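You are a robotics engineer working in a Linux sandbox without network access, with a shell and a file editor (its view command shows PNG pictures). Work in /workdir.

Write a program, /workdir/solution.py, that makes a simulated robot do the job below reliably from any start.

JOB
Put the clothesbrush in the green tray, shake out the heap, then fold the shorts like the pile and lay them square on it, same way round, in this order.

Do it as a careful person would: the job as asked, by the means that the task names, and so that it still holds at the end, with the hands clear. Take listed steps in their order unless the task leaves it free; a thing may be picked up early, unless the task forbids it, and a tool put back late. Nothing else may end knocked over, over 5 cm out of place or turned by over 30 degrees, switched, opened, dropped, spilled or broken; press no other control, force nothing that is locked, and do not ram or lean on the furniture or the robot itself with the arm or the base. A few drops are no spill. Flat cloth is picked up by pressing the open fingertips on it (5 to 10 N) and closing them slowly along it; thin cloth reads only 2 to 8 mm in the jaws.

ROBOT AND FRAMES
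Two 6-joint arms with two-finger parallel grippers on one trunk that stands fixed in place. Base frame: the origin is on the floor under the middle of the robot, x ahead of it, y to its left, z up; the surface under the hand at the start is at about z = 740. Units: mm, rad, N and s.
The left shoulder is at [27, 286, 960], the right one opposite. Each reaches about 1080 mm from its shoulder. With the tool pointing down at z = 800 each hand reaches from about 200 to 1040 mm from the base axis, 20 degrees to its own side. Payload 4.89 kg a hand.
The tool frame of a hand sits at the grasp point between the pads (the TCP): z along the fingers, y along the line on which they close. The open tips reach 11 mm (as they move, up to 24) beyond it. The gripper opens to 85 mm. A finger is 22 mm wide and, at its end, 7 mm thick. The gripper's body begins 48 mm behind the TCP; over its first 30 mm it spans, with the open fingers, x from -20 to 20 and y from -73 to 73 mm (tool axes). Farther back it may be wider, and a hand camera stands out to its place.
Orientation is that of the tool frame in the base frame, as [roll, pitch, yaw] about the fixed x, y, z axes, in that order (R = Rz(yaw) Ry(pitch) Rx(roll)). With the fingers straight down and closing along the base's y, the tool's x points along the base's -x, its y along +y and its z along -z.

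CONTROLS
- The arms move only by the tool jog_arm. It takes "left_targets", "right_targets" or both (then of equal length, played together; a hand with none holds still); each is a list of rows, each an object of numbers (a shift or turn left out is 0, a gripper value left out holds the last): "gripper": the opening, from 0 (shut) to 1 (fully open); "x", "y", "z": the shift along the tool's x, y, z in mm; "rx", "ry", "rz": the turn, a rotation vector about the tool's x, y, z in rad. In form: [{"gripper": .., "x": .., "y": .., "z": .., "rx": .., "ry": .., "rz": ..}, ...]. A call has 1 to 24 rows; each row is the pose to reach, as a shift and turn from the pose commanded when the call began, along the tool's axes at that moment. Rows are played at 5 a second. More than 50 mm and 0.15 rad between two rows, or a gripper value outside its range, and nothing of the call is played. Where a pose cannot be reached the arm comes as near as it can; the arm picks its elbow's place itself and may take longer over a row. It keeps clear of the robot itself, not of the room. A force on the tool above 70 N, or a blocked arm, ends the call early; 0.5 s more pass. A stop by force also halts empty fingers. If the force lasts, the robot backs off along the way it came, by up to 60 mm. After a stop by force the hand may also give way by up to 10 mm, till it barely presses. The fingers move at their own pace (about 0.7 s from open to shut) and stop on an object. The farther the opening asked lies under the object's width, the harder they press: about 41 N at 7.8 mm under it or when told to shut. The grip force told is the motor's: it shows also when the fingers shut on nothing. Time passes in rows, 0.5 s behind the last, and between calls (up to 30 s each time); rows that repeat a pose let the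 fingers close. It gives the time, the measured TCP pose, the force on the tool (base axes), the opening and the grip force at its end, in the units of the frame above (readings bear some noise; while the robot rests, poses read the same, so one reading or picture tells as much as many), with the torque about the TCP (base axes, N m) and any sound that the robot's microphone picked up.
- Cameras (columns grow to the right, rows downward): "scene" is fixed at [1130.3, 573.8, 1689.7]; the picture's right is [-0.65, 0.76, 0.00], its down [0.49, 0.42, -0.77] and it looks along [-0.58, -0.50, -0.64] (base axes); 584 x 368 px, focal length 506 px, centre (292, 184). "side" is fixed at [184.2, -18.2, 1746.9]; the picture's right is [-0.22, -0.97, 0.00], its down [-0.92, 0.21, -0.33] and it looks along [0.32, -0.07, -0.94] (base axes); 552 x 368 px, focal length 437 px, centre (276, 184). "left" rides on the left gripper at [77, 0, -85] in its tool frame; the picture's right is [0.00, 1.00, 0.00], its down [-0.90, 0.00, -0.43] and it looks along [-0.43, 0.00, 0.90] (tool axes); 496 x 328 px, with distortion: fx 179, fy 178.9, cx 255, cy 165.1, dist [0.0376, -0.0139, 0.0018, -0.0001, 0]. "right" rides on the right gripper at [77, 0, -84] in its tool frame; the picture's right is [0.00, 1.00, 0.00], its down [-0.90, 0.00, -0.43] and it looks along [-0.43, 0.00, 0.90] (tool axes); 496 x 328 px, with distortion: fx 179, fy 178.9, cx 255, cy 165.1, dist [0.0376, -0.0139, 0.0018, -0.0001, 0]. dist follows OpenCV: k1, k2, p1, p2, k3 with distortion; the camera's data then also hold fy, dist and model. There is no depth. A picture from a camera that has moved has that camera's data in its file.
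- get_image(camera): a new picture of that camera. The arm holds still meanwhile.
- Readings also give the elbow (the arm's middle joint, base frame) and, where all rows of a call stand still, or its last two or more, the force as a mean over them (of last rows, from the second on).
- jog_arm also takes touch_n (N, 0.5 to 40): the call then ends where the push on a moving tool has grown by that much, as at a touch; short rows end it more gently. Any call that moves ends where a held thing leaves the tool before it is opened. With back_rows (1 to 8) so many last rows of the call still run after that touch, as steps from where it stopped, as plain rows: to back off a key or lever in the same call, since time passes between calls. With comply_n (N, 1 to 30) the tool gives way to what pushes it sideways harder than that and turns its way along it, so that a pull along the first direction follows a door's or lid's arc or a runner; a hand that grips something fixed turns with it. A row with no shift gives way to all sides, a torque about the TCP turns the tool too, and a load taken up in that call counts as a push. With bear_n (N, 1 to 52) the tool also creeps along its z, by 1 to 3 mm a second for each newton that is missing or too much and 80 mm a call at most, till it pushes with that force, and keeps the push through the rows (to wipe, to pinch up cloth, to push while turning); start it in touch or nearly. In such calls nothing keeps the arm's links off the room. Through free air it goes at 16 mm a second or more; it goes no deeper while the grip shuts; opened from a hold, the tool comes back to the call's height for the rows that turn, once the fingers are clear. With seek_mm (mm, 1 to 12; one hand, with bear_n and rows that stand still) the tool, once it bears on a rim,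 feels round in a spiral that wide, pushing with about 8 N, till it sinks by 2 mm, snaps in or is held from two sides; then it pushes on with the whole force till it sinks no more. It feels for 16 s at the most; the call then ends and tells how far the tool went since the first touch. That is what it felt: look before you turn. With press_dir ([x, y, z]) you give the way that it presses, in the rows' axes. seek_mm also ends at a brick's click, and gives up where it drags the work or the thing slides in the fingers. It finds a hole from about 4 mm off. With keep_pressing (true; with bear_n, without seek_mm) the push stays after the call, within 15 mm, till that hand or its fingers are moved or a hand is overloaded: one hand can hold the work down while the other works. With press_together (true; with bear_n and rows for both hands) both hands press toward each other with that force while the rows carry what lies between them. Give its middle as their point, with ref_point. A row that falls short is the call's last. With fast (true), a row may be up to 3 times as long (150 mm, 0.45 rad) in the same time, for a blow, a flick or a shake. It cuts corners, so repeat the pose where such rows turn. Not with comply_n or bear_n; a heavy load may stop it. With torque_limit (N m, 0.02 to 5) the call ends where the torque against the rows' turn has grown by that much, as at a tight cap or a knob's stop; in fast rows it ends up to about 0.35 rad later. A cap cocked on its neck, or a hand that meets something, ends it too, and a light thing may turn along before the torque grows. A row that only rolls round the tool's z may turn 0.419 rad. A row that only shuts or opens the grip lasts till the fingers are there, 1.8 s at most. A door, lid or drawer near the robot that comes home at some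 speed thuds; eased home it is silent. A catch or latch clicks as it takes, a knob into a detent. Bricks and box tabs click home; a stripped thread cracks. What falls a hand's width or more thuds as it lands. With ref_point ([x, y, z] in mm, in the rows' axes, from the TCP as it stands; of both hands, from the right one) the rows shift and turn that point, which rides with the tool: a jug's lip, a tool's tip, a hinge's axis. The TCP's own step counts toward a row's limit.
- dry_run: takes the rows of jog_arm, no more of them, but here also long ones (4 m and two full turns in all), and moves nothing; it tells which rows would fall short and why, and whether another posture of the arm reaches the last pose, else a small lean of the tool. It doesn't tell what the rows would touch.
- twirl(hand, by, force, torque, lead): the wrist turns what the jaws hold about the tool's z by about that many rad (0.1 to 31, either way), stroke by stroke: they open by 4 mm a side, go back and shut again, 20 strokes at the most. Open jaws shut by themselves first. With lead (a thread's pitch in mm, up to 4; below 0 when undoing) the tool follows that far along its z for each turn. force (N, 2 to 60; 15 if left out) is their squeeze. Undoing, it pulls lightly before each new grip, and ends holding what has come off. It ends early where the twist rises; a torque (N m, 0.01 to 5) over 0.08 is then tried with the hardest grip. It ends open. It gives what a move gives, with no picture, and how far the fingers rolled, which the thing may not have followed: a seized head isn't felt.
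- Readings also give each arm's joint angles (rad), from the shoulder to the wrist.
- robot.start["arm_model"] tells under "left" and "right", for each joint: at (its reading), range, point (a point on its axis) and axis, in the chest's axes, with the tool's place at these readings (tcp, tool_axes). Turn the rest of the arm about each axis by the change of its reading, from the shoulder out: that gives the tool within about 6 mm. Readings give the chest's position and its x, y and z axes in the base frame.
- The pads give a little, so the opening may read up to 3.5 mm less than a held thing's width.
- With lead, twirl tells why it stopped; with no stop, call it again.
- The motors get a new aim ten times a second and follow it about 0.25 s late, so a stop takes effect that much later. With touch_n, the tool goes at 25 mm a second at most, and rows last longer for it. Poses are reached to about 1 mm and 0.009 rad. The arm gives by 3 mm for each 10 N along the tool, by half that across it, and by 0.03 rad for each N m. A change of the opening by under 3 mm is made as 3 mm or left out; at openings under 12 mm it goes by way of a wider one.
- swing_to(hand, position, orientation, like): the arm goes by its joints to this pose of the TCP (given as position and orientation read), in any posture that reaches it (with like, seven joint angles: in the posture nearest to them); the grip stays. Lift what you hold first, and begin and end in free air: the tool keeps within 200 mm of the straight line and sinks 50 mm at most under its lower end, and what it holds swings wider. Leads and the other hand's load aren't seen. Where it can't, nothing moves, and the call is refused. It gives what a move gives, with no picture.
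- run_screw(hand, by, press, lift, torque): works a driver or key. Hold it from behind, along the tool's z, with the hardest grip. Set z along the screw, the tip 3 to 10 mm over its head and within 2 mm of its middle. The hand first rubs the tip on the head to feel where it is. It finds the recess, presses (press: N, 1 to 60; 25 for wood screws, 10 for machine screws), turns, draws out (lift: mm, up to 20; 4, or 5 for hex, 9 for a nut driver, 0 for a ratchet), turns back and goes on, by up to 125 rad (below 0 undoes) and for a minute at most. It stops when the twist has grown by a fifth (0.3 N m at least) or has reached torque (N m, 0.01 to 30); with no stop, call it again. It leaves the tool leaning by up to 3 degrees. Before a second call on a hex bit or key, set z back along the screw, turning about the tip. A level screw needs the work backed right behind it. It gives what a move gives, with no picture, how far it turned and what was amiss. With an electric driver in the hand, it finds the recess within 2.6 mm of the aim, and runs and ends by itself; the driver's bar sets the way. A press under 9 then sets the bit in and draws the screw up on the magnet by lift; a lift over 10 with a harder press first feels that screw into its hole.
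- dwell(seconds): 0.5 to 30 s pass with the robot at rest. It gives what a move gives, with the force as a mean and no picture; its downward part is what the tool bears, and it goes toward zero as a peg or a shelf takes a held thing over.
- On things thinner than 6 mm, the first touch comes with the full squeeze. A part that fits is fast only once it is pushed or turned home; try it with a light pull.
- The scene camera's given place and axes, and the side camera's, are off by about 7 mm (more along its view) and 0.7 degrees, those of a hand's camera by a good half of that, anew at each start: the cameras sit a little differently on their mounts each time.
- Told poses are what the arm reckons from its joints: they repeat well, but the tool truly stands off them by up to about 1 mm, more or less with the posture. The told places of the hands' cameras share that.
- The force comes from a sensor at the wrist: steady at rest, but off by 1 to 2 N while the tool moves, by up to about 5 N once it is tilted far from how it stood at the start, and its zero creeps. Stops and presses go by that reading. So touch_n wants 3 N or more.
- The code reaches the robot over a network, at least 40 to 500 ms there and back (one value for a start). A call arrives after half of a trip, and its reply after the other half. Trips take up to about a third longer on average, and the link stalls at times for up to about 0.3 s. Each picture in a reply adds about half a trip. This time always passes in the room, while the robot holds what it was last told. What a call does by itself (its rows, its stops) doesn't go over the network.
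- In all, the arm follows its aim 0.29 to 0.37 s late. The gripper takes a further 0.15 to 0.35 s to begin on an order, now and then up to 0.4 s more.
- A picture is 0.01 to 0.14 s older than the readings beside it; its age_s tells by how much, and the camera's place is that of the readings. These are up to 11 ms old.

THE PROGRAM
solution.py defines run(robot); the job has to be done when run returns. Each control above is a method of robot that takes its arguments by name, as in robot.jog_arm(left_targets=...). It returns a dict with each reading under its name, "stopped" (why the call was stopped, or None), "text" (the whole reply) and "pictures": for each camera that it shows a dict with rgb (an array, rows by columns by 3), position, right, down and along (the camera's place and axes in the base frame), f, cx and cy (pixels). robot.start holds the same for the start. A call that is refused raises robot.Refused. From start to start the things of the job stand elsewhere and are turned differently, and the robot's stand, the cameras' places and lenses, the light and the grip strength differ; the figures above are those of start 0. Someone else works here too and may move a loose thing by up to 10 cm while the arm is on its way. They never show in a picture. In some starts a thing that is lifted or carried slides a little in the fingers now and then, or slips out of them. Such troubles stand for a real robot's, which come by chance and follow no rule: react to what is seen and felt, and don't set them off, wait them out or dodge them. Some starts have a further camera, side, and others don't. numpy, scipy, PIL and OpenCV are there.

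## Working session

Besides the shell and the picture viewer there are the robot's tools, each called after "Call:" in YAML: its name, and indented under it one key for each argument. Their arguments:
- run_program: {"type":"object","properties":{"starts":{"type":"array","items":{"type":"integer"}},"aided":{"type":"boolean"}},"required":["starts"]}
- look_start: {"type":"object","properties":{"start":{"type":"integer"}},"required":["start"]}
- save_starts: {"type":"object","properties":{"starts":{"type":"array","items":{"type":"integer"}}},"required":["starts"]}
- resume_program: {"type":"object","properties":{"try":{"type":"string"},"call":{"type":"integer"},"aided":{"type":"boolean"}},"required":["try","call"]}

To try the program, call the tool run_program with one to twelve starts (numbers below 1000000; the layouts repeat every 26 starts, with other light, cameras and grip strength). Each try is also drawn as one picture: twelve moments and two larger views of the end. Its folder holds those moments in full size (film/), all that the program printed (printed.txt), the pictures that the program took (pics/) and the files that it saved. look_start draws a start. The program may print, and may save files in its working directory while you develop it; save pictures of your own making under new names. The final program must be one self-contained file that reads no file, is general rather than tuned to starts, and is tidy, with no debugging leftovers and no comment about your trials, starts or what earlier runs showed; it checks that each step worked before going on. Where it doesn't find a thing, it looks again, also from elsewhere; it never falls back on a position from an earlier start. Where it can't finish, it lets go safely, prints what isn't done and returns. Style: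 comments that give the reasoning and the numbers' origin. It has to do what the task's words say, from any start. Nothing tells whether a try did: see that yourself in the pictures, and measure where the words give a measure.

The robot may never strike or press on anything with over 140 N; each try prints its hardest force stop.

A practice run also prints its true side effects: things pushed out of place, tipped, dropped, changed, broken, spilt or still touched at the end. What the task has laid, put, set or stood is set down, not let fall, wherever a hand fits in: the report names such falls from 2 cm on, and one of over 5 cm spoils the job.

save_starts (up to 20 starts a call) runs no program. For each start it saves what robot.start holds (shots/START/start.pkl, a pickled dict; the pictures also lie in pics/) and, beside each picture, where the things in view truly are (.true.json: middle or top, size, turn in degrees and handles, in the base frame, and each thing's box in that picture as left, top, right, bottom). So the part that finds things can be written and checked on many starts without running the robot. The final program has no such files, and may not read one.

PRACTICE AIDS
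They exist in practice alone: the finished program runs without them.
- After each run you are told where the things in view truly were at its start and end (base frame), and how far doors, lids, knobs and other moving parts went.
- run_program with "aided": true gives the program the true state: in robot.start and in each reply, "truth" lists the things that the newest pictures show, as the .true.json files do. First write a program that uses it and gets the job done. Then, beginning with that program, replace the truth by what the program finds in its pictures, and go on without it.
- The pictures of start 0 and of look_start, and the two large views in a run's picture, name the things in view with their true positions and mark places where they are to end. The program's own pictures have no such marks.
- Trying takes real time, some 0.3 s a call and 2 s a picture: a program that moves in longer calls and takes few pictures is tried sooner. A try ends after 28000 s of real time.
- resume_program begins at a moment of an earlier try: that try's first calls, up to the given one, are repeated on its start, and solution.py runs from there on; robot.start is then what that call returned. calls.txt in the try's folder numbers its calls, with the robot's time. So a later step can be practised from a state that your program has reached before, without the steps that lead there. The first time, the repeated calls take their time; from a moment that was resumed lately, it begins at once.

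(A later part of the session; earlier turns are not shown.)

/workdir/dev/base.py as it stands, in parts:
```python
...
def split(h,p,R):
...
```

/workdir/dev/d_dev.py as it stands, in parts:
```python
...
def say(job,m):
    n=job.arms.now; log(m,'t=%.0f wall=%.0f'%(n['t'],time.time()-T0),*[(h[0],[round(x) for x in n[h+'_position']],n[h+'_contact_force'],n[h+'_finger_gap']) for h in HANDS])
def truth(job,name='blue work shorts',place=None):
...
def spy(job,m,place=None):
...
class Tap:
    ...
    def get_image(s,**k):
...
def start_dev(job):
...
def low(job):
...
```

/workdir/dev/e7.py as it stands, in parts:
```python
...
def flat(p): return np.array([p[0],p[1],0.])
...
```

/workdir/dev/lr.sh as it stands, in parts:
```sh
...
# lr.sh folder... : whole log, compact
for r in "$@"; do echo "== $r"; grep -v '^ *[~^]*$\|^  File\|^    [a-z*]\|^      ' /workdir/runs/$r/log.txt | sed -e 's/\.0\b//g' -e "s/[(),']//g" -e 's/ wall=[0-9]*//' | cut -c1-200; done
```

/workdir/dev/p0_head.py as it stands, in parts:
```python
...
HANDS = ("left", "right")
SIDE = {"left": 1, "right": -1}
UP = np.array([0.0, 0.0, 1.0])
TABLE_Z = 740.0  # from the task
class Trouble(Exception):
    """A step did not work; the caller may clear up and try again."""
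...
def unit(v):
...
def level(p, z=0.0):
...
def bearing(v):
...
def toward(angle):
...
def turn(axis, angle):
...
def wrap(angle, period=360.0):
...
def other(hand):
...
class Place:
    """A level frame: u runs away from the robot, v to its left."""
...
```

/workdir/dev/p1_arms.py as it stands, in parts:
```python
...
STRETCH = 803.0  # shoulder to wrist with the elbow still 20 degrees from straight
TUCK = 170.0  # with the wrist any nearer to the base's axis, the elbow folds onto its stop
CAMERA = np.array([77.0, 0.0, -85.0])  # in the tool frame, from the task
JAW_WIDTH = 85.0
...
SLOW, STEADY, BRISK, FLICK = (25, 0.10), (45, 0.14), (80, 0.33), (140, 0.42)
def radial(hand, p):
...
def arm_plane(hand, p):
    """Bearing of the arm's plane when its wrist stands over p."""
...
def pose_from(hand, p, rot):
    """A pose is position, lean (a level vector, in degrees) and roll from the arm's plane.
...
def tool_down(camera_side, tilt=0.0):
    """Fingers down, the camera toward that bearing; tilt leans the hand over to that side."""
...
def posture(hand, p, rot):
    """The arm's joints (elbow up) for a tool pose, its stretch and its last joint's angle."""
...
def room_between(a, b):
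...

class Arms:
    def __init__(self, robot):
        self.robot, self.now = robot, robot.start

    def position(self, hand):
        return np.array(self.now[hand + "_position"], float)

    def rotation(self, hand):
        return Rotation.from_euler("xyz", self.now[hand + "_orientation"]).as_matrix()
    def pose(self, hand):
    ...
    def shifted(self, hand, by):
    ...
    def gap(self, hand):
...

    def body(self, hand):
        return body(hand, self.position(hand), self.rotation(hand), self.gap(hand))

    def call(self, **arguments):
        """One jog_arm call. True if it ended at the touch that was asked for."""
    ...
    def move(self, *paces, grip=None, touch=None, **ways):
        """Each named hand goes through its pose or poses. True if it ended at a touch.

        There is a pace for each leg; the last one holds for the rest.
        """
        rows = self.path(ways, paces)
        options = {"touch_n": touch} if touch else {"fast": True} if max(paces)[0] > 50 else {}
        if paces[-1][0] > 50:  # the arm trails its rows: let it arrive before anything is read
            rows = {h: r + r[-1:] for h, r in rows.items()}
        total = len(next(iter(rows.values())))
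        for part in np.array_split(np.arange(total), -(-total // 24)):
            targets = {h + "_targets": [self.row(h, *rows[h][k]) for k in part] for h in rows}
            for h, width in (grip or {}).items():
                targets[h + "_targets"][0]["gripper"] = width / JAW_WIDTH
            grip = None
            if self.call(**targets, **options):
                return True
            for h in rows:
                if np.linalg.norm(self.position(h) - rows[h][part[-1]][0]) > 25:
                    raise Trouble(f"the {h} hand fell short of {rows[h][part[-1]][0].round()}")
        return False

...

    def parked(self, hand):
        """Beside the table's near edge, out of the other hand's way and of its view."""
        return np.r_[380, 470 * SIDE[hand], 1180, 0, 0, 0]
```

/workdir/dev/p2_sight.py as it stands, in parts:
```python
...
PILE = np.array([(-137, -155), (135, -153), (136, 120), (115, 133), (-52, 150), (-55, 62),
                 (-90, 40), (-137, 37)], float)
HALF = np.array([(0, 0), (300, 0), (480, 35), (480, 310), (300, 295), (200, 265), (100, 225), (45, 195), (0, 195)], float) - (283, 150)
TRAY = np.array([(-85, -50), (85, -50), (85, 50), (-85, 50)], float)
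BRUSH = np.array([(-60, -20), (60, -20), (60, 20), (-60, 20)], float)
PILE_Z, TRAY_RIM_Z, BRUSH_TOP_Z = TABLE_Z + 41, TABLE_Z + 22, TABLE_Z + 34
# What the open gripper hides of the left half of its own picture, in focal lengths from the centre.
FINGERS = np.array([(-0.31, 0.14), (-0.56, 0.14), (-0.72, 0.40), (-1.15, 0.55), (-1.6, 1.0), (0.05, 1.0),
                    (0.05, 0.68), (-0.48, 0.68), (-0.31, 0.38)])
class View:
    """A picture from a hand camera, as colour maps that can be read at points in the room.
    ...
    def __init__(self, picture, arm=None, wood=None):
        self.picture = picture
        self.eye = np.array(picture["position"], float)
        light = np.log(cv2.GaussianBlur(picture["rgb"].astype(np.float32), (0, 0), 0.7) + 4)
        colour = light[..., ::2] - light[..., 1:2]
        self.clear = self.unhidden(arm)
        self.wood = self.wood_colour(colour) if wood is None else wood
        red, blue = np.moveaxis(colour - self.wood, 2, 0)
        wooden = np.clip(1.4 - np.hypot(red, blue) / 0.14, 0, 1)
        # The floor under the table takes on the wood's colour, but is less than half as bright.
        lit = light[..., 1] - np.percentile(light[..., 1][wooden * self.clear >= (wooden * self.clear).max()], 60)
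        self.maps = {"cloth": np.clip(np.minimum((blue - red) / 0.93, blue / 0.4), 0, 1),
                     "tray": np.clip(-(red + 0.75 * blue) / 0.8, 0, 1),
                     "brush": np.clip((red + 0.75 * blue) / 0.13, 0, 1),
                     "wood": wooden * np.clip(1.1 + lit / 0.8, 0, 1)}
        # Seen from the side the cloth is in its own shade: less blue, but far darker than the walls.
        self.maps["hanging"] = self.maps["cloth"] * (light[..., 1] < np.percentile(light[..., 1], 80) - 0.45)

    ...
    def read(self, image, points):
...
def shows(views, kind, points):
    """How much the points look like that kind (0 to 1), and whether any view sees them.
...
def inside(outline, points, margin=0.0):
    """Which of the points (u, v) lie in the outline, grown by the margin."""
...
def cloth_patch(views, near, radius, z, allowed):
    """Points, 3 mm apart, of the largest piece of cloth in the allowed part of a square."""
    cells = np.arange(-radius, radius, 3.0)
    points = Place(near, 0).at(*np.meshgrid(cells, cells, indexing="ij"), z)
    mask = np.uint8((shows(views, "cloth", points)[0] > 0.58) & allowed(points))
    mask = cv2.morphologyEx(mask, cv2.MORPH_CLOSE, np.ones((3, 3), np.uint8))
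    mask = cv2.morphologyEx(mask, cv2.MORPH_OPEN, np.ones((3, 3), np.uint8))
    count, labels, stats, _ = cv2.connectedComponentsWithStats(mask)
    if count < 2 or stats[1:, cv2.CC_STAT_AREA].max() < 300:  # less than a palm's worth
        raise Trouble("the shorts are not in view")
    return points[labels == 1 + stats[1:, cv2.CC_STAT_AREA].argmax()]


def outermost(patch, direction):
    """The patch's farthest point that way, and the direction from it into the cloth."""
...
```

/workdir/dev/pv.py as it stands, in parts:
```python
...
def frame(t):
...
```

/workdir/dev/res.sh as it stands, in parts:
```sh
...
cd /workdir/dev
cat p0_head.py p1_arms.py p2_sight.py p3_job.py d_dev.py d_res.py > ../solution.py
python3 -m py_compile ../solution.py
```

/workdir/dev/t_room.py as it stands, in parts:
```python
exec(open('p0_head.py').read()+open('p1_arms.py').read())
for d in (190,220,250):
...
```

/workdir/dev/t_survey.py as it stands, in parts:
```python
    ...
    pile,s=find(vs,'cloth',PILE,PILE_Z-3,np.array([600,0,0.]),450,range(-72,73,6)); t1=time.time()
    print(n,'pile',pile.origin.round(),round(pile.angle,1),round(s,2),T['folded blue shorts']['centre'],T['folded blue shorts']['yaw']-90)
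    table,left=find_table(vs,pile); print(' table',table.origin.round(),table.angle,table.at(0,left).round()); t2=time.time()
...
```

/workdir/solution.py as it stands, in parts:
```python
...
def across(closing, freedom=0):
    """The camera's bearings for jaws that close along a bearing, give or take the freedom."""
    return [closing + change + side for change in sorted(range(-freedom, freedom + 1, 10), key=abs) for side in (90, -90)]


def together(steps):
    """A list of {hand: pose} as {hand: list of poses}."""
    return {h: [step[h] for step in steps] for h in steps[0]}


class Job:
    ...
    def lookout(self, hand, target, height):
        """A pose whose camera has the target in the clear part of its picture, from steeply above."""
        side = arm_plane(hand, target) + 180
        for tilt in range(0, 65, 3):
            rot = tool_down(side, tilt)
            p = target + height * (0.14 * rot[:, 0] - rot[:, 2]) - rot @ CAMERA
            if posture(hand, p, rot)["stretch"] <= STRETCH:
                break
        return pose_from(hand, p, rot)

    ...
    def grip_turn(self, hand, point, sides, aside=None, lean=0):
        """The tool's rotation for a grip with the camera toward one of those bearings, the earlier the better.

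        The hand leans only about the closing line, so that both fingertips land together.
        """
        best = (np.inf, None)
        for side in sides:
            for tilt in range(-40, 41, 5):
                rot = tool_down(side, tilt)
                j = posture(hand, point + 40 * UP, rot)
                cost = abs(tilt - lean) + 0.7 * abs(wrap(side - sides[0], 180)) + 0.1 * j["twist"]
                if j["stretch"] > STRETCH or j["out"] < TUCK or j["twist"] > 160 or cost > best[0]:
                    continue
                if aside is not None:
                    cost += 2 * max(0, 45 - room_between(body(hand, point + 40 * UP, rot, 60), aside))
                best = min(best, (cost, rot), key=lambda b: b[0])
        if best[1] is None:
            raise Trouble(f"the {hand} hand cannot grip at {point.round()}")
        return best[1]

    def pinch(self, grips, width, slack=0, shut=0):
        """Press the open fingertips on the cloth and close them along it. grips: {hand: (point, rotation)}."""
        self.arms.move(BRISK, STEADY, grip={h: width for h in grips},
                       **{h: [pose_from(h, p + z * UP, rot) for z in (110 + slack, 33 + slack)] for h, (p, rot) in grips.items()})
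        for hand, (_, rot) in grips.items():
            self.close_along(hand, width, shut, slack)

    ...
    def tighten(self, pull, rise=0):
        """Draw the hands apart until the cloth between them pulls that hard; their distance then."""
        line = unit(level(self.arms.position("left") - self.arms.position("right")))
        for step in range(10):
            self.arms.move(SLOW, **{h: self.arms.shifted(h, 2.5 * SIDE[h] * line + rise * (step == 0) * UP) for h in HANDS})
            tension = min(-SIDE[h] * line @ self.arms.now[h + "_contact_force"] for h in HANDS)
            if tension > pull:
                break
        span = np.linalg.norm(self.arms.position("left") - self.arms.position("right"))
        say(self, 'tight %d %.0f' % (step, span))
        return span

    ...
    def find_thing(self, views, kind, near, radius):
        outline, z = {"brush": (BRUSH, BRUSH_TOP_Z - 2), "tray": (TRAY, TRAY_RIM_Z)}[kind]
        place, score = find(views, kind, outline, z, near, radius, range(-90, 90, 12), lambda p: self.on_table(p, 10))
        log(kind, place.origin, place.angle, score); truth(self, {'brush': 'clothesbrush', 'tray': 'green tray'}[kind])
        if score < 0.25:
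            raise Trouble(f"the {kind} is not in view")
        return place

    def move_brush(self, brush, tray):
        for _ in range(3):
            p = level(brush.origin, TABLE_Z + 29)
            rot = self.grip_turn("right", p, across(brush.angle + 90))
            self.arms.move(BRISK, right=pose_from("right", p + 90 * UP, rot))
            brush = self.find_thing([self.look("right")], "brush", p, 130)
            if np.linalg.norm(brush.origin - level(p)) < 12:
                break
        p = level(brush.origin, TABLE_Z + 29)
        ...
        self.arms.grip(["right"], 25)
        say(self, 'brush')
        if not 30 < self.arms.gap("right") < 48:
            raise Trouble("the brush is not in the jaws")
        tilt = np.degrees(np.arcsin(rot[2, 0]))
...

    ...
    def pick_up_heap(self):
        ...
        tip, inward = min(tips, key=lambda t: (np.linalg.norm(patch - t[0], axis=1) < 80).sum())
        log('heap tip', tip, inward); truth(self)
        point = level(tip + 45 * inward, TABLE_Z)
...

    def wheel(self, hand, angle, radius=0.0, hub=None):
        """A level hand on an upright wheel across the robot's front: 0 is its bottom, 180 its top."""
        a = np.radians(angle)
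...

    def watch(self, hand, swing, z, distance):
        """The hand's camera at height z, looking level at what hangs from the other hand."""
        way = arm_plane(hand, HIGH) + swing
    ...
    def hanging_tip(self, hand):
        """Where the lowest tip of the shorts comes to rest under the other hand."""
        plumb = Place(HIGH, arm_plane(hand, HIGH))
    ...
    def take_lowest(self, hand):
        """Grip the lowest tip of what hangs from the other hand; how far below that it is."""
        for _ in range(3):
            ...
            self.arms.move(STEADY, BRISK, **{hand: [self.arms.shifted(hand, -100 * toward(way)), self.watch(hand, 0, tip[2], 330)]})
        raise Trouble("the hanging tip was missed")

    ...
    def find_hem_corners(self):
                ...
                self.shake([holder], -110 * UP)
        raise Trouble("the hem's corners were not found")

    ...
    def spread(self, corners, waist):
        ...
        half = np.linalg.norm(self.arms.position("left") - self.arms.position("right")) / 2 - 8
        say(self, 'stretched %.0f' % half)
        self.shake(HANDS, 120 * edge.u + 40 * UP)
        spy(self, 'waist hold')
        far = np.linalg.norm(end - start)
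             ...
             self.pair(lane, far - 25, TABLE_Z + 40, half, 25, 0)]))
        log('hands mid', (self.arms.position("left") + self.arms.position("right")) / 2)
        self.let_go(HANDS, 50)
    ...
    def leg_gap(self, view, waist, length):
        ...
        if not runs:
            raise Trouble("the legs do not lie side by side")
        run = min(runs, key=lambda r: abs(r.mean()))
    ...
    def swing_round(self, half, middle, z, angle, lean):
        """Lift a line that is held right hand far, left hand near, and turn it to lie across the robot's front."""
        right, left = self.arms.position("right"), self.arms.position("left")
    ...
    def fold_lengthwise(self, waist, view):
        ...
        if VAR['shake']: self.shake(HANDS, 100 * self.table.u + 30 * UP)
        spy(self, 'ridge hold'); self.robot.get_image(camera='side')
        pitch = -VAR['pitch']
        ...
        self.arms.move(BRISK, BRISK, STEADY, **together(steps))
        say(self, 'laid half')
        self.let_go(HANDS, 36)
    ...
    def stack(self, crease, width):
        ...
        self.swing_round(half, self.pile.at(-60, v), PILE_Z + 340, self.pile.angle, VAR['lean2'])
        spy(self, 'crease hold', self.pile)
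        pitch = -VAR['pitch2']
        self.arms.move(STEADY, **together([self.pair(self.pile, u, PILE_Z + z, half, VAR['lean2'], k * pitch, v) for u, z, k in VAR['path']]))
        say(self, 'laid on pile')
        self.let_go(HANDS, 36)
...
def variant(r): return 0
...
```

View /workdir/v/a.png

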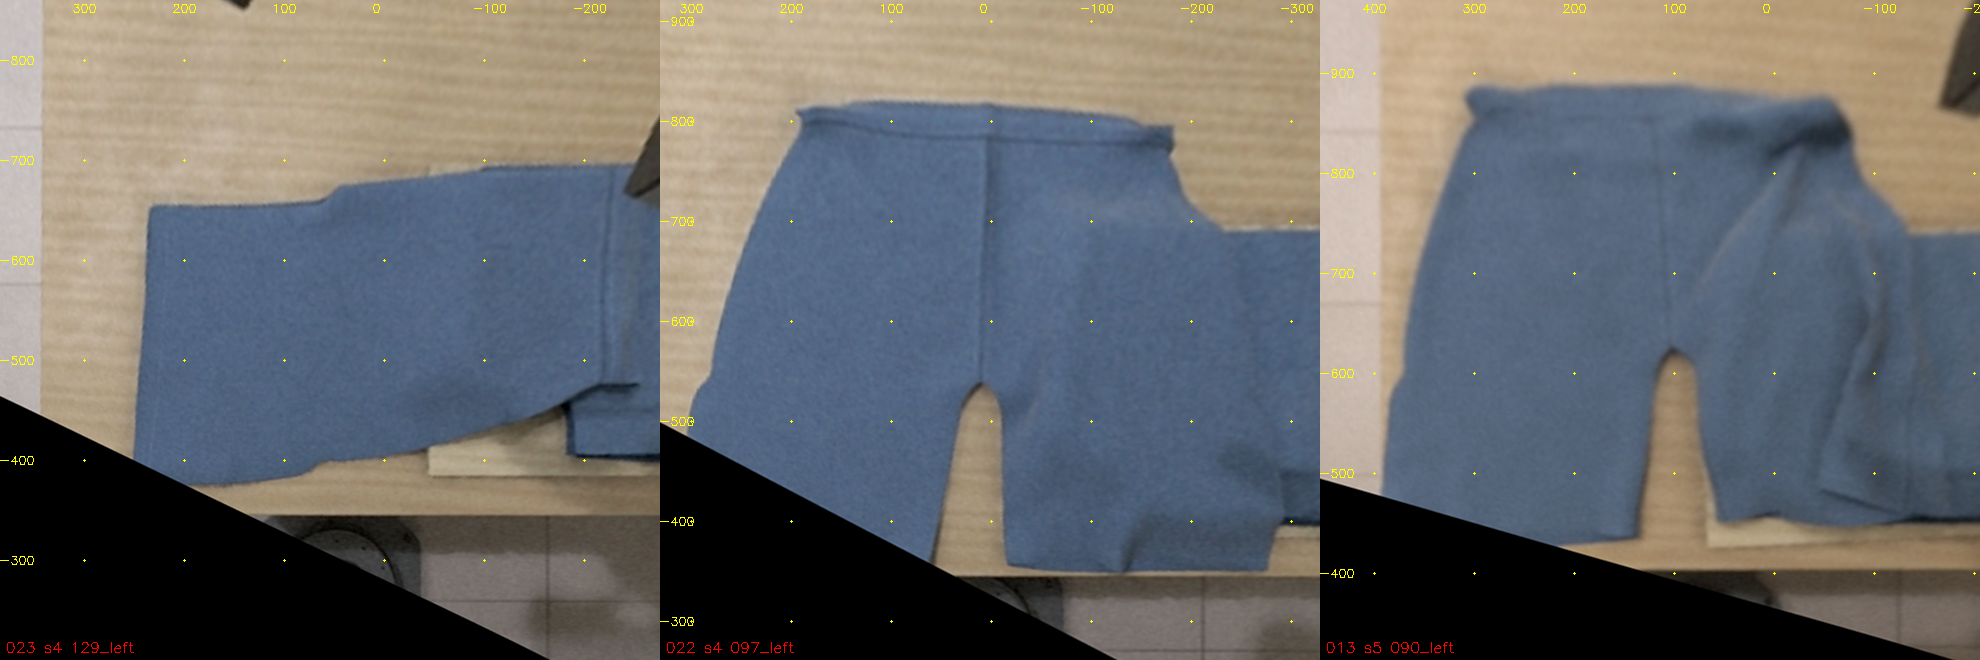

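```bash
cd /workdir/dev; for d in ../runs/013_start*; do echo -n "$(basename $d) "; grep -hE 'hover|^touch|^brush t=|^span|^took|^stretched' $d/log.txt | sed -E -e 's/t=[0-9]+ wall=[0-9]+//' -e 's/\[[^]]*\]//g' -e "s/[(),']//g" | tr '\n' ';' | tr -s ' ' | cut -c1-260; echo; done; grep -hE 'pinched|tight|lifted' ../runs/02[012]_start4/log.txt | sed -e 's/ wall=[0-9]*//' -e "s/[(),']//g"
```

```text
013_start0 brush l 85.1 r 40.0;hover contrast 0.48;touch True;took right l 3.2 r 1.9;span 540.01;took left l 1.9 r 1.9;span 665.51;stretched 159 l 8.3 r 0.0;

013_start1 brush l 85.1 r 40.1;hover contrast 0.5;touch True;took right l 5.1 r 2.9;span 556.65;took left l 2.9 r 2.9;span 663.26;

013_start10 brush l 85.1 r 39.7;hover contrast 0.48;touch True;took right l 4.0 r 2.9;span 333.04;took left l 2.4 r 2.9;span 685.74;stretched 180 l 3.5 r 2.9;

013_start13 brush l 85.3 r 39.6;hover contrast 0.28;touch True;took right l 4.0 r 2.5;span 550.7;took left l 2.9 r 2.5;span 666.91;stretched 182 l 7.2 r 2.9;

013_start17 brush l 85.1 r 40.0;hover contrast 0.47;touch True;took right l 4.4 r 0.0;took right l 4.4 r 0.0;took right l 4.4 r 1.5;span 551.5;took left l 4.4 r 1.1;span 684.64;stretched 130 l 2.2 r 4.1;

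013_start2 brush l 85.3 r 39.7;hover contrast 0.51;touch True;took right l 4.1 r 2.4;span 540.61;took left l 2.7 r 2.4;span 659.29;

013_start3 brush l 85.3 r 39.5;hover contrast 0.41;touch True;took right l 4.4 r 1.3;span 547.9;took left l 2.9 r 1.3;span 687.18;stretched 143 l 5.2 r 3.9;

013_start4 brush l 85.1 r 40.0;hover contrast 0.44;touch True;took right l 2.1 r 2.1;span 660.88;took left l 1.6 r 2.1;span 685.04;stretched 179 l 6.0 r 2.8;

013_start5 brush l 85.2 r 40.0;hover contrast 0.49;touch True;took right l 4.8 r 2.4;span 329.43;took left l 3.6 r 2.4;span 669.62;stretched 181 l 4.4 r 4.4;

013_start6 brush l 85.1 r 40.0;hover contrast 0.38;touch True;took right l 3.5 r 1.6;span 561.24;took left l 2.4 r 1.6;span 696.44;stretched 163 l 4.0 r 1.9;

013_start7 brush l 85.1 r 39.5;hover contrast 0.41;touch True;took right l 6.4 r 2.8;span 339.29;took left l 6.7 r 2.5;span 678.56;

013_start8 brush l 85.1 r 40.0;hover contrast 0.48;touch True;took right l 5.3 r 2.5;span 531.46;took left l 3.6 r 2.5;span 656.22;

  lifted t=150 l [380 469 1180] [-0.3 0.2 -0.3] 85.1 r [784 4 872] [-0.9 -0.3 -1.7] 6.0
pinched left t=140 l [388 22 766] [0.3 -0.7 9.2] 16.8 r [380 -469 1180] [-0.2 0.1 -0.1] 85.1
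pinched left t=154 l [388 21 767] [0.4 -1.4 3.6] 4.4 r [380 -469 1180] [-0.4 -0.2 0.0] 85.1
pinched right t=163 l [388 21 766] [0.5 -1.2 4.8] 4.4 r [788 5 766] [1.4 -0.3 9.2] 8.5
tight 3 419 t=166 l [378 22 774] [2.6 -0.1 -0.4] 3.9 r [797 4 773] [-3.3 0.2 -0.2] 8.1
lifted t=168 l [378 23 884] [1.5 0.4 -1.5] 3.9 r [796 4 882] [-2.3 -0.3 -1.4] 8.1
pinched left t=140 l [388 22 766] [0.3 -0.7 9.2] 16.8 r [380 -469 1180] [-0.2 0.1 -0.1] 85.1
pinched left t=155 l [388 21 767] [0.7 -1.0 3.5] 4.4 r [380 -469 1180] [-0.3 0.1 -0.2] 85.1
pinched right t=167 l [388 21 766] [0.5 -1.0 5.4] 4.4 r [788 6 767] [0.8 1.0 8.6] 7.6
tight 4 422 t=172 l [377 22 775] [5.1 0.0 -0.3] 4.4 r [798 5 773] [-5.4 -0.1 0.3] 6.0
lifted t=173 l [376 23 885] [3.4 -0.4 -1.2] 4.4 r [798 5 882] [-3.9 0.3 -1.6] 6.0
```

```bash
cd /workdir/dev; cp p3_job.py old_p3_W2.py; cat > p3_job.py <<'EOF'

# --------------------------------------------------------------------- job

# The shorts lying flat, measured in pictures from above: across the waist, across the hems,
# from waist to hem, and from the hem to the crosswise fold that the pile shows.
WAIST, HEMS, LENGTH, HEM_LAYER = 385.0, 590.0, 475.0, 200.0
BOARD = 175.0  # half the side of the board under the pile, with 5 mm to spare
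HIGH = np.array([720.0, 0.0, 1660.0])  # both hands reach it, and 710 mm of shorts clear the pile by 170
SWING = 28  # views this far to each side of a hanging tip give its depth
HIP = 255.0  # at table height a hand meets the robot's own beam if it comes any nearer
BITE = 30.0  # the fold along the middle is gripped this far below the waist's edge
EDGE = 18.0  # a 22 mm finger this far inside an edge is on the cloth despite 7 mm of error


def across(closing, freedom=0):
    """The camera's bearings for jaws that close along a bearing, give or take the freedom."""
    changes = sorted(range(-freedom, freedom + 1, 10), key=abs)
    return [closing + change + side for change in changes for side in (90, -90)]


def together(steps):
    """A list of {hand: pose} as {hand: list of poses}."""
    return {h: [step[h] for step in steps] for h in steps[0]}


def pair(place, u, z, half, lean, trail=0, v=0):
    """Both hands on a line across the place, leaning apart, the jaws closing across hanging cloth.

    Trail points the fingers back toward the robot, where the cloth lies that they draw along.
    """
    return {h: pose_from(h, place.at(u, v + SIDE[h] * half, z),
                         turn(place.v, trail) @ tool_down(place.angle + 90 * SIDE[h], lean)) for h in HANDS}


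def wheel(hand, angle, radius=0.0, hub=HIGH[2]):
    """A level hand on an upright wheel across the robot's front: 0 is its bottom, 180 its top."""
    a = np.radians(angle)
    p = level(HIGH, hub) + radius * np.array([0, SIDE[hand] * np.sin(a), -np.cos(a)])
    ahead = toward(arm_plane(hand, p))
    return np.r_[p, np.interp(angle, [0, 90, 180], [85, 70, 92]) * ahead[:2], -SIDE[hand] * min(angle, 150)]


def watch(hand, swing, z, distance):
    """The hand's camera at height z, looking level at what hangs from the other hand."""
    way = arm_plane(hand, HIGH) + swing
    rot = tool_down(way + 180, 70)
    return pose_from(hand, level(HIGH, z) - distance * toward(way) - rot @ CAMERA, rot)


def grip_turn(hand, point, sides, aside=None, lean=0):
    """The tool's rotation for a grip with the camera toward one of those bearings, the earlier the better.

    As far as the reach allows the hand leans only about the closing line, so that both
    fingertips land together.
    """
    def cost(side, tilt):
        rot = tool_down(side, tilt)
        j = posture(hand, point + 40 * UP, rot)
        short = max(0, j["stretch"] - STRETCH) + max(0, TUCK - j["out"]) + max(0, j["twist"] - 160)
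        tight = 0 if aside is None else max(0, 45 - room_between(body(hand, point + 40 * UP, rot, 60), aside))
        return abs(tilt - lean) + 0.7 * abs(wrap(side - sides[0], 180)) + 0.1 * j["twist"] + 5 * short + 2 * tight

    return tool_down(*min(((side, tilt) for side in sides for tilt in range(-40, 41, 5)), key=lambda c: cost(*c)))


class Job:
    def __init__(self, robot):
        self.robot, self.arms = robot, Arms(robot)
        self.wood = {}
        self.pile = self.table = self.left_edge = None
        self.stacked = False

    # ---- looking

    def look(self, hand):
        picture = self.robot.get_image(camera=hand)["pictures"][hand]
        view = View(picture, self.arms.body(other(hand)), self.wood.get(hand))
        self.wood[hand] = view.wood
        return view

    def lookout(self, hand, target, height):
        """A pose whose camera has the target in the clear part of its picture, from steeply above."""
        for tilt in range(0, 65, 3):
            rot = tool_down(self.table.angle + 180, tilt)
            p = target + height * (0.06 * rot[:, 0] - rot[:, 2]) - rot @ CAMERA
            if posture(hand, p, rot)["stretch"] <= STRETCH:
                break
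        return pose_from(hand, p, rot)

    def look_at(self, hand, target, height):
        self.arms.move(BRISK, grip={h: JAW_WIDTH for h in HANDS},
                       **{hand: self.lookout(hand, target, height), other(hand): parked(other(hand))})
        return self.look(hand)

    def on_table(self, points, margin=0.0):
        u, v = np.moveaxis(self.table.local(points), -1, 0)
        return (u > margin) & (u < 780 - margin) & (v < self.left_edge - margin) & (v > self.left_edge - 1150)

    def off_pile(self, points):
        return self.on_table(points, -150) & ~inside(PILE, self.pile.local(points), 22)

    def off_board(self, point):
        """How far the point lies outside the board."""
        return np.linalg.norm(np.maximum(abs(self.pile.local(point) + 5) - BOARD + [20, 0], 0))

    def strip(self, u, z=0.0):
        """The middle of the free table left of the board."""
        return self.table.at(u, (BOARD + self.left_edge) / 2, z)

    def survey(self, shift=0):
        """Both cameras over the table from half a metre up; the pile and the table's edges in them."""
        self.arms.move(BRISK, grip={h: JAW_WIDTH for h in HANDS},
                       left=pose_from("left", np.array([560 + shift, 240, 1300.0]), tool_down(180, -6)),
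                       right=pose_from("right", np.array([670 - shift, -240, 1260.0]), tool_down(180, 2)))
        views = [self.look(h) for h in HANDS]
        self.pile, score = find(views, "cloth", PILE, PILE_Z - 3, np.array([600.0, 0, 0]), 450, range(-72, 73, 6))
        if score < 0.5:
            raise Trouble("the pile is not in view")
        self.table, self.left_edge = find_table(views, self.pile)
        log('pile', self.pile.origin, self.pile.angle, score, 'table', self.table.origin, self.table.angle, self.left_edge) #DEV
        return views

    def find_pile_again(self, view):
        """Someone may have moved it. The table's frame keeps its origin in front of the pile."""
        pile, score = find([view], "cloth", PILE, PILE_Z - 3, self.pile.origin, 140, self.pile.angle + np.arange(-36, 37, 6))
        log('pile again', pile.origin, pile.angle, score); truth(self, 'folded blue shorts') #DEV
        if score < 0.5:
            return
        if np.linalg.norm(pile.origin - self.pile.origin) < 12 and abs(pile.angle - self.pile.angle) < 3:
            pile = Place((pile.origin + self.pile.origin) / 2, (pile.angle + self.pile.angle) / 2)
        shift = self.table.local(pile.origin)[1]
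        self.pile, self.table = pile, Place(self.table.at(0, shift), self.table.angle)
        self.left_edge -= shift

    # ---- handling cloth

    def pinch(self, grips, width, slack=0, shut=0):
        """Press the open fingertips on the cloth and close them along it. grips: {hand: (point, rotation)}.

        The tips touch with the TCP 18 to 23 mm up. Slack is for cloth of unknown height.
        """
        self.arms.move(BRISK, STEADY, grip={h: width for h in grips},
                       **{h: [pose_from(h, p + (z + slack) * UP, rot) for z in (110, 33)] for h, (p, rot) in grips.items()})
        for hand in grips:
            self.close_along(hand, width, shut, slack)

    def close_along(self, hand, width, shut, slack=0):
        """The still rows give the tool time to creep down. 10 N drags the lower layers along too."""
        widths = [width] * (4 + slack // 4) + list(np.linspace(width, shut, 6)[1:])
        try:
            self.arms.call(**{hand + "_targets": [{"gripper": float(w / JAW_WIDTH)} for w in widths]},
                           bear_n=10, press_dir=[float(c) for c in -self.arms.rotation(hand)[2]])
        except Slipped:  # a fold that collapses between the closing jaws is told as a loss
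            self.arms.grip([hand], shut)
        say(self, 'pinched ' + hand) #DEV

    def must_hold(self, hands, what, least=0.8):
        """Empty jaws read 0; a layer of this cloth adds about 1.2 mm."""
        for hand in hands:
            if self.arms.gap(hand) < least:
                raise Trouble(f"the {hand} hand does not hold {what}")

    def tighten(self):
        """Lift the fingertips off the table and draw them apart to a pull of 2 N; half their distance."""
        line = unit(level(self.arms.position("left") - self.arms.position("right")))
        for step in range(6):
            rise = 12 * UP * (step == 0)
            self.arms.move(SLOW, **{h: self.arms.shifted(h, 2.5 * SIDE[h] * line + rise) for h in HANDS})
            if min(-SIDE[h] * line @ self.arms.now[h + "_contact_force"] for h in HANDS) > 2:
                break
        say(self, 'tight %d' % step) #DEV
        return self.arms.span() / 2

    def let_go(self, hands, width):
        with suppress(Slipped):
            self.arms.grip(hands, width)
        with suppress(Slipped):
            self.arms.move(STEADY, **{h: self.arms.shifted(h, 110 * unit(UP - self.arms.rotation(h)[:, 2])) for h in hands})

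    def shake(self, hands, stroke):
        self.arms.move(FLICK, **{h: [self.arms.shifted(h, k * stroke) for k in (1, 1, 0, 0, 1, 1, 0)] for h in hands})

    def put_down(self):
        """Free the hands without dropping anything: what hangs is laid on the strip beside the board."""
        hanging = [h for h in HANDS if 0.5 < self.arms.gap(h) < 20 and self.arms.position(h)[2] > TABLE_Z + 75]
        holder = hanging[0] if hanging else None
        with suppress(Trouble):
            self.let_go([h for h in HANDS if h != holder], JAW_WIDTH)
        if holder is None:
            return
        # Straight up first, so that the cloth sweeps nothing off the table.
        rise = max(0, TABLE_Z + 700 - self.arms.position(holder)[2])
        ahead = toward(arm_plane(holder, self.strip(300)))[:2]
        with suppress(Trouble):
            self.arms.move(BRISK, **{holder: self.arms.shifted(holder, rise * UP), other(holder): parked(other(holder))})
        with suppress(Trouble):
            self.arms.move(BRISK, STEADY, **{holder: [np.r_[self.strip(u, TABLE_Z + z), lean * ahead, 0]
                                                     for u, z, lean in ((380, 720, 60), (380, 400, 40), (180, 90, 10))]})
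        with suppress(Trouble):
            self.let_go([holder], JAW_WIDTH)
        self.stacked = False

    # ---- the brush

    def find_thing(self, views, kind, near, radius):
        outline, z = {"brush": (BRUSH, BRUSH_TOP_Z - 2), "tray": (TRAY, TRAY_RIM_Z)}[kind]
        place, score = find(views, kind, outline, z, near, radius, range(-90, 90, 12), lambda p: self.on_table(p, 10))
        log(kind, place.origin, place.angle, score); truth(self, {'brush': 'clothesbrush', 'tray': 'green tray'}[kind]) #DEV
        if score < 0.25:
            raise Trouble(f"the {kind} is not in view")
        return place

    def look_at_tray(self, tray):
        view = self.look_at("right", level(tray.origin, TRAY_RIM_Z), 300)
        return view, self.find_thing([view], "tray", tray.origin, 150)

    def take_brush(self, brush):
        """Look again from just above, since it may have been moved; grip its wooden back across the middle."""
        for _ in range(3):
            rot = grip_turn("right", level(brush.origin, BRUSH_GRIP_Z), across(brush.angle + 90))
            self.arms.move(BRISK, right=pose_from("right", level(brush.origin, BRUSH_GRIP_Z + 90), rot))
            last, brush = brush, self.find_thing([self.look("right")], "brush", brush.origin, 130)
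            if np.linalg.norm(brush.origin - last.origin) < 12 and abs(wrap(brush.angle - last.angle, 180)) < 6:
                break
        self.arms.move(STEADY, right=pose_from("right", level(brush.origin, BRUSH_GRIP_Z + 45), rot))
        self.arms.move(SLOW, touch=12, right=pose_from("right", level(brush.origin, BRUSH_GRIP_Z), rot))
        self.arms.grip(["right"], 25)
        say(self, 'brush') #DEV
        if not 30 < self.arms.gap("right") < 48:
            raise Trouble("the brush is not in the jaws")

    def lay_brush(self, tray):
        """Carry it 45 mm up, round the pile: should it slip, it lands upright on the bare table."""
        tilt = np.degrees(np.arcsin(self.arms.rotation("right")[2, 0]))

        def over(point, height):
            poses = [pose_from("right", level(point, BRUSH_GRIP_Z + height), tool_down(tray.angle + a, -tilt)) for a in (0, 180)]
            return min(poses, key=lambda pose: abs(pose[5]))

        here, there = self.table.local(self.arms.position("right")), self.table.local(tray.origin)
        corner = self.table.at(min(max(here[0], there[0]), 400), there[1])
        self.arms.move(STEADY, right=[self.arms.shifted("right", 45 * UP), over(corner, 45), over(tray.origin, 45)])
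        log('hover contrast', contrast([self.look("right")], 'tray', TRAY, TRAY_RIM_Z, tray, 5)) #DEV
        if contrast([self.look("right")], "tray", TRAY, TRAY_RIM_Z, tray, 5) < 0.18:  # 0.3 to 0.5 where it is
            self.arms.move(STEADY, right=self.lookout("right", level(tray.origin, TRAY_RIM_Z), 260))
            tray = self.find_thing([self.look("right")], "tray", tray.origin, 150)
            self.arms.move(STEADY, right=over(tray.origin, 45))
        self.arms.move(SLOW, touch=5, right=over(tray.origin, -4))
        say(self, 'put') #DEV
        self.let_go(["right"], 58)
        return tray

    def tidy_brush(self, attempt):
        views = self.survey(60 * (attempt % 3))
        brush, tray = (self.find_thing(views, kind, self.table.at(350, 0), 700) for kind in ("brush", "tray"))
        tray = self.look_at_tray(tray)[1]
        self.take_brush(brush)
        try:
            tray = self.lay_brush(tray)
        except Trouble:
            if self.arms.gap("right") > 30:
                self.arms.move(SLOW, touch=5, right=self.arms.shifted("right", (BRUSH_GRIP_Z - 4 - self.arms.position("right")[2]) * UP))
            raise
        view, tray = self.look_at_tray(tray)
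        brush = self.find_thing([view], "brush", tray.origin, 150)
        if not inside(TRAY, tray.local(brush.at(*BRUSH.T)), 3).all():
            raise Trouble("the brush does not lie in the tray")

    # ---- shaking out

    def heap_tip(self, attempt):
        """A point in the most pointed tip of the heap, the way into the cloth, and the heap's middle."""
        for target in (self.strip(260 + 40 * (attempt % 3), TABLE_Z), self.table.at(330, 0, TABLE_Z)):
            view = self.look_at("left", target, 540)
            with suppress(Trouble):
                patch = cloth_patch([view], target, 480, TABLE_Z + 12, self.off_pile)
                tips = [outermost(patch, toward(a)) for a in range(0, 360, 10)]
                tips = [(tip, way) for tip, way in tips if self.on_table(tip + 45 * way, 40)]
                if tips:
                    tip, way = min(tips, key=lambda t: (np.linalg.norm(patch - t[0], axis=1) < 80).sum()
                                   + 30 * max(0, 45 - self.off_board(t[0] + 45 * t[1])))
                    log('heap tip', tip, way); truth(self) #DEV
                    return level(tip + 45 * way, TABLE_Z), way, patch.mean(0)
        raise Trouble("the shorts are not in view")

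    def pick_up_heap(self, attempt):
        if self.stacked:
            point, way, middle = self.pile.at(70, 60, PILE_Z), -self.pile.u, self.pile.origin
            self.look_at("left", point, 300)
        else:
            point, way, middle = self.heap_tip(attempt)
        self.pinch({"left": (point, grip_turn("left", point, across(bearing(way), 90), self.arms.body("right")))}, 60, 40)
        ahead = toward(arm_plane("left", self.strip(300)))[:2]
        self.arms.move(STEADY, left=self.arms.shifted("left", 150 * UP + 0.15 * level(middle - point)))
        self.must_hold(["left"], "the heap")
        self.stacked = False
        self.arms.move(BRISK, left=[np.r_[level(middle, 1300), 40 * ahead, -80], np.r_[self.strip(300, 1560), 80 * ahead, -130]])
        self.arms.move(BRISK, right=self.lookout("right", level(self.pile.origin, PILE_Z), 420))
        self.find_pile_again(self.look("right"))
        self.arms.move(BRISK, left=[self.arms.pose("left"), wheel("left", 180)], right=watch("right", 0, 1170, 330))
        self.shake(["left"], -110 * UP)

    def hanging_tip(self, hand):
        """Where the lowest tip of the shorts comes to rest under the other hand."""
        plumb = Place(HIGH, arm_plane(hand, HIGH))
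        heights = np.arange(880.0, 1500, 3)
        tip = lowest_tip([self.look(hand)], plumb, [0.0], heights)
        self.arms.move(BRISK, **{hand: watch(hand, -SWING, tip[2], 310)})
        slant = Place(HIGH, plumb.angle - SWING)
        for _ in range(6):
            view = self.look(hand)
            last, tip = tip, lowest_tip([view], slant, [0.0], heights)
            if np.linalg.norm(tip - last) < 7:
                break
        views = [view]
        for swing in (SWING, 0):
            self.arms.move(BRISK, **{hand: watch(hand, swing, tip[2], 310)})
            views.append(self.look(hand))
        return lowest_tip(views, plumb, np.arange(-180.0, 181, 4), heights[abs(heights - tip[2] - 40) < 100])

    def take_lowest(self, hand):
        """Grip the lowest tip of what hangs from the other hand; how far below that it is."""
        for _ in range(4):
            tip = self.hanging_tip(hand)
            log('  tip', self.arms.now['t'], tip, low(self)) #DEV
            way = arm_plane(hand, tip)
            rot = tool_down(way + 180, 88)
            point = tip + 15 * UP + 3 * toward(way)
            self.arms.move(BRISK, STEADY, **{hand: [pose_from(hand, point - d * toward(way), rot) for d in (120, 0)]})
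            self.arms.grip([hand], 0)
            say(self, 'took ' + hand) #DEV
            if self.arms.gap(hand) > 0.8:
                return self.arms.span()
            self.arms.grip([hand], JAW_WIDTH)
            self.arms.move(STEADY, BRISK, **{hand: [self.arms.shifted(hand, -100 * toward(way)), watch(hand, 0, tip[2], 330)]})
        raise Trouble("the hanging tip was missed")

    def turn_wheel(self, taker, span, angles, last_hub):
        """The lower hand rises and the upper one sinks, a sixth nearer than the cloth is long."""
        hubs = np.interp(angles, [0, angles[-1]], [HIGH[2] - span / 2, last_hub])
        self.arms.move(BRISK, **together([{h: wheel(h, a if h == taker else 180 - a, 0.42 * span, hub) for h in HANDS}
                                          for a, hub in zip(angles, hubs)]))

    def take_hem_corners(self):
        """However shorts hang, an outer hem corner is lowest; hung by that one, the other is, 660 mm down."""
        taker = "right"
        for count in range(5):
            span = self.take_lowest(taker)
            log('span', span) #DEV
            if span > 630 and count > 0:
                self.turn_wheel(taker, span, [20, 55, 90], 1420)
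                return
            self.turn_wheel(taker, span, [20, 55, 90, 115], 1240)
            holder, taker = taker, other(taker)
            self.arms.grip([taker], JAW_WIDTH)
            back = self.arms.shifted(taker, -90 * self.arms.rotation(taker)[:, 2])
            self.arms.move(BRISK, **{holder: [self.arms.pose(holder), wheel(holder, 180, hub=1330)],
                                     taker: [back, watch(taker, 0, 1050, 380)]})
            self.arms.move(STEADY, **{holder: wheel(holder, 180)})
            self.must_hold([holder], "the hem's corner")
            if count > 0:
                self.shake([holder], -110 * UP)
        raise Trouble("the hem's corners were not found")

    def lay_by_hems(self):
        """Shake the shorts and lay them toward the robot, so that the waist lies flat beyond the board."""
        half = HEMS / 2 - 10
        beyond = self.table.local(self.pile.origin)[0] + BOARD + 105
        # As far left as the right hand will reach its waist corner, and never right of the pile.
        v = min(np.arange(235.0, 129, -15), key=lambda v: max(radial("right", self.table.at(beyond, v - WAIST / 2)), 930))
        lane = Place(self.table.at(0, v), self.table.angle)
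        self.arms.move(BRISK, **pair(lane, 330, TABLE_Z + 740, 190, 40))
        self.shake(HANDS, -110 * UP)  # hanging slack, a twisted leg can unwind
        self.arms.move(BRISK, **pair(lane, 330, TABLE_Z + 620, half - 5, 30))
        self.shake(HANDS, 120 * lane.u + 40 * UP)
        self.must_hold(HANDS, "the hem's corner")
        # They hang 430 mm. The waist lands 100 mm too far and is drawn back flat.
        far = next(u for u in np.arange(beyond + 130, 0, -10) if u < beyond
                   or max(radial(h, lane.at(u, SIDE[h] * half)) for h in HANDS) < 1040)
        self.arms.move(STEADY, **pair(lane, far, TABLE_Z + 500, half, 30))
        spy(self, 'hem hold %.0f %.0f' % (far, beyond), self.table) #DEV
        way = [(far - 20, 410), (far - 70, 350), ((far + beyond) / 2 - 240, 190), (max(beyond - 430, 30), 60)]
        self.arms.move(STEADY, **together([pair(lane, u, TABLE_Z + z, half, 30) for u, z in way]))
        self.let_go(HANDS, JAW_WIDTH)
        return Place(lane.at(beyond, 0), lane.angle)

    def find_waist(self, near):
        """The waist's corners, a place in the middle of its edge, and the view that shows them."""
        view = self.look_at("left", near.at(-235, 0, TABLE_Z), 560)
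        patch = cloth_patch([view], near.at(-170, 0), 450, TABLE_Z + 4, self.off_pile)
        along = near.u
        for _ in range(2):
            aside = np.cross(UP, along)
            corners = {h: outermost(patch, unit(along + 0.8 * SIDE[h] * aside))[0] for h in HANDS}
            along = np.cross(unit(corners["left"] - corners["right"]), UP)
        waist = Place((corners["left"] + corners["right"]) / 2, bearing(along))
        width = np.linalg.norm(corners["left"] - corners["right"])
        u, v = waist.local(patch).T
        edge = np.array([u[abs(v - at) < 12].max(initial=-99) for at in (-120, -60, 0, 60, 120)])
        log('waist', self.table.local(corners['left']), self.table.local(corners['right']), 'width', width, 'edge', edge); truth(self, place=self.table) #DEV
        if not WAIST - 60 < width < WAIST + 35 or abs(edge).max() > 40:
            raise Trouble("the waist does not lie open")
        return corners, Place(waist.at(edge[2], 0), waist.angle), view

    def behind_edge(self, place, half):
        """How far behind the table's near edge both hands may sink to its height."""
        return next(back for back in range(80, 0, -5) if back == 25
                    or min(place.at(-back, s * half)[0] for s in (1, -1)) >= HIP)

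    def spread(self, corners, waist):
        """Shake the shorts by the waist and draw them over the table's edge, which wipes the legs flat."""
        points = {h: level(corners[h] - 28 * waist.u - SIDE[h] * 14 * waist.v, TABLE_Z) for h in HANDS}
        log('off board', self.off_board(points['right'])) #DEV
        self.pinch({h: (points[h], grip_turn(h, points[h], across(waist.angle, 40))) for h in HANDS}, 50)
        self.must_hold(HANDS, "the waist's corner")
        # The gap between the legs is to lie beside the board, the waist's middle in the right hand's reach.
        between = self.table.at(50, BOARD + 65)
        end = min(self.table.at(480, np.arange(BOARD + 65, -50, -10)), key=lambda p: max(radial("right", p), 985))
        lane = Place(end, bearing(end - between))
        near = -np.linalg.norm(end - between) - 50
        edge = Place(lane.at(near, 0), self.table.angle)
        half = min(self.arms.span() / 2 - 12, 160)
        self.arms.move(STEADY, BRISK, **together([{h: self.arms.shifted(h, 100 * UP - 40 * waist.u) for h in HANDS},
                                                 pair(edge, 200, TABLE_Z + 590, half, 30, v=-60)]))
        self.must_hold(HANDS, "the waist's corner")
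        self.arms.move(SLOW, touch=5, **pair(edge, 200, TABLE_Z + 590, WAIST / 2, 30, v=-60))
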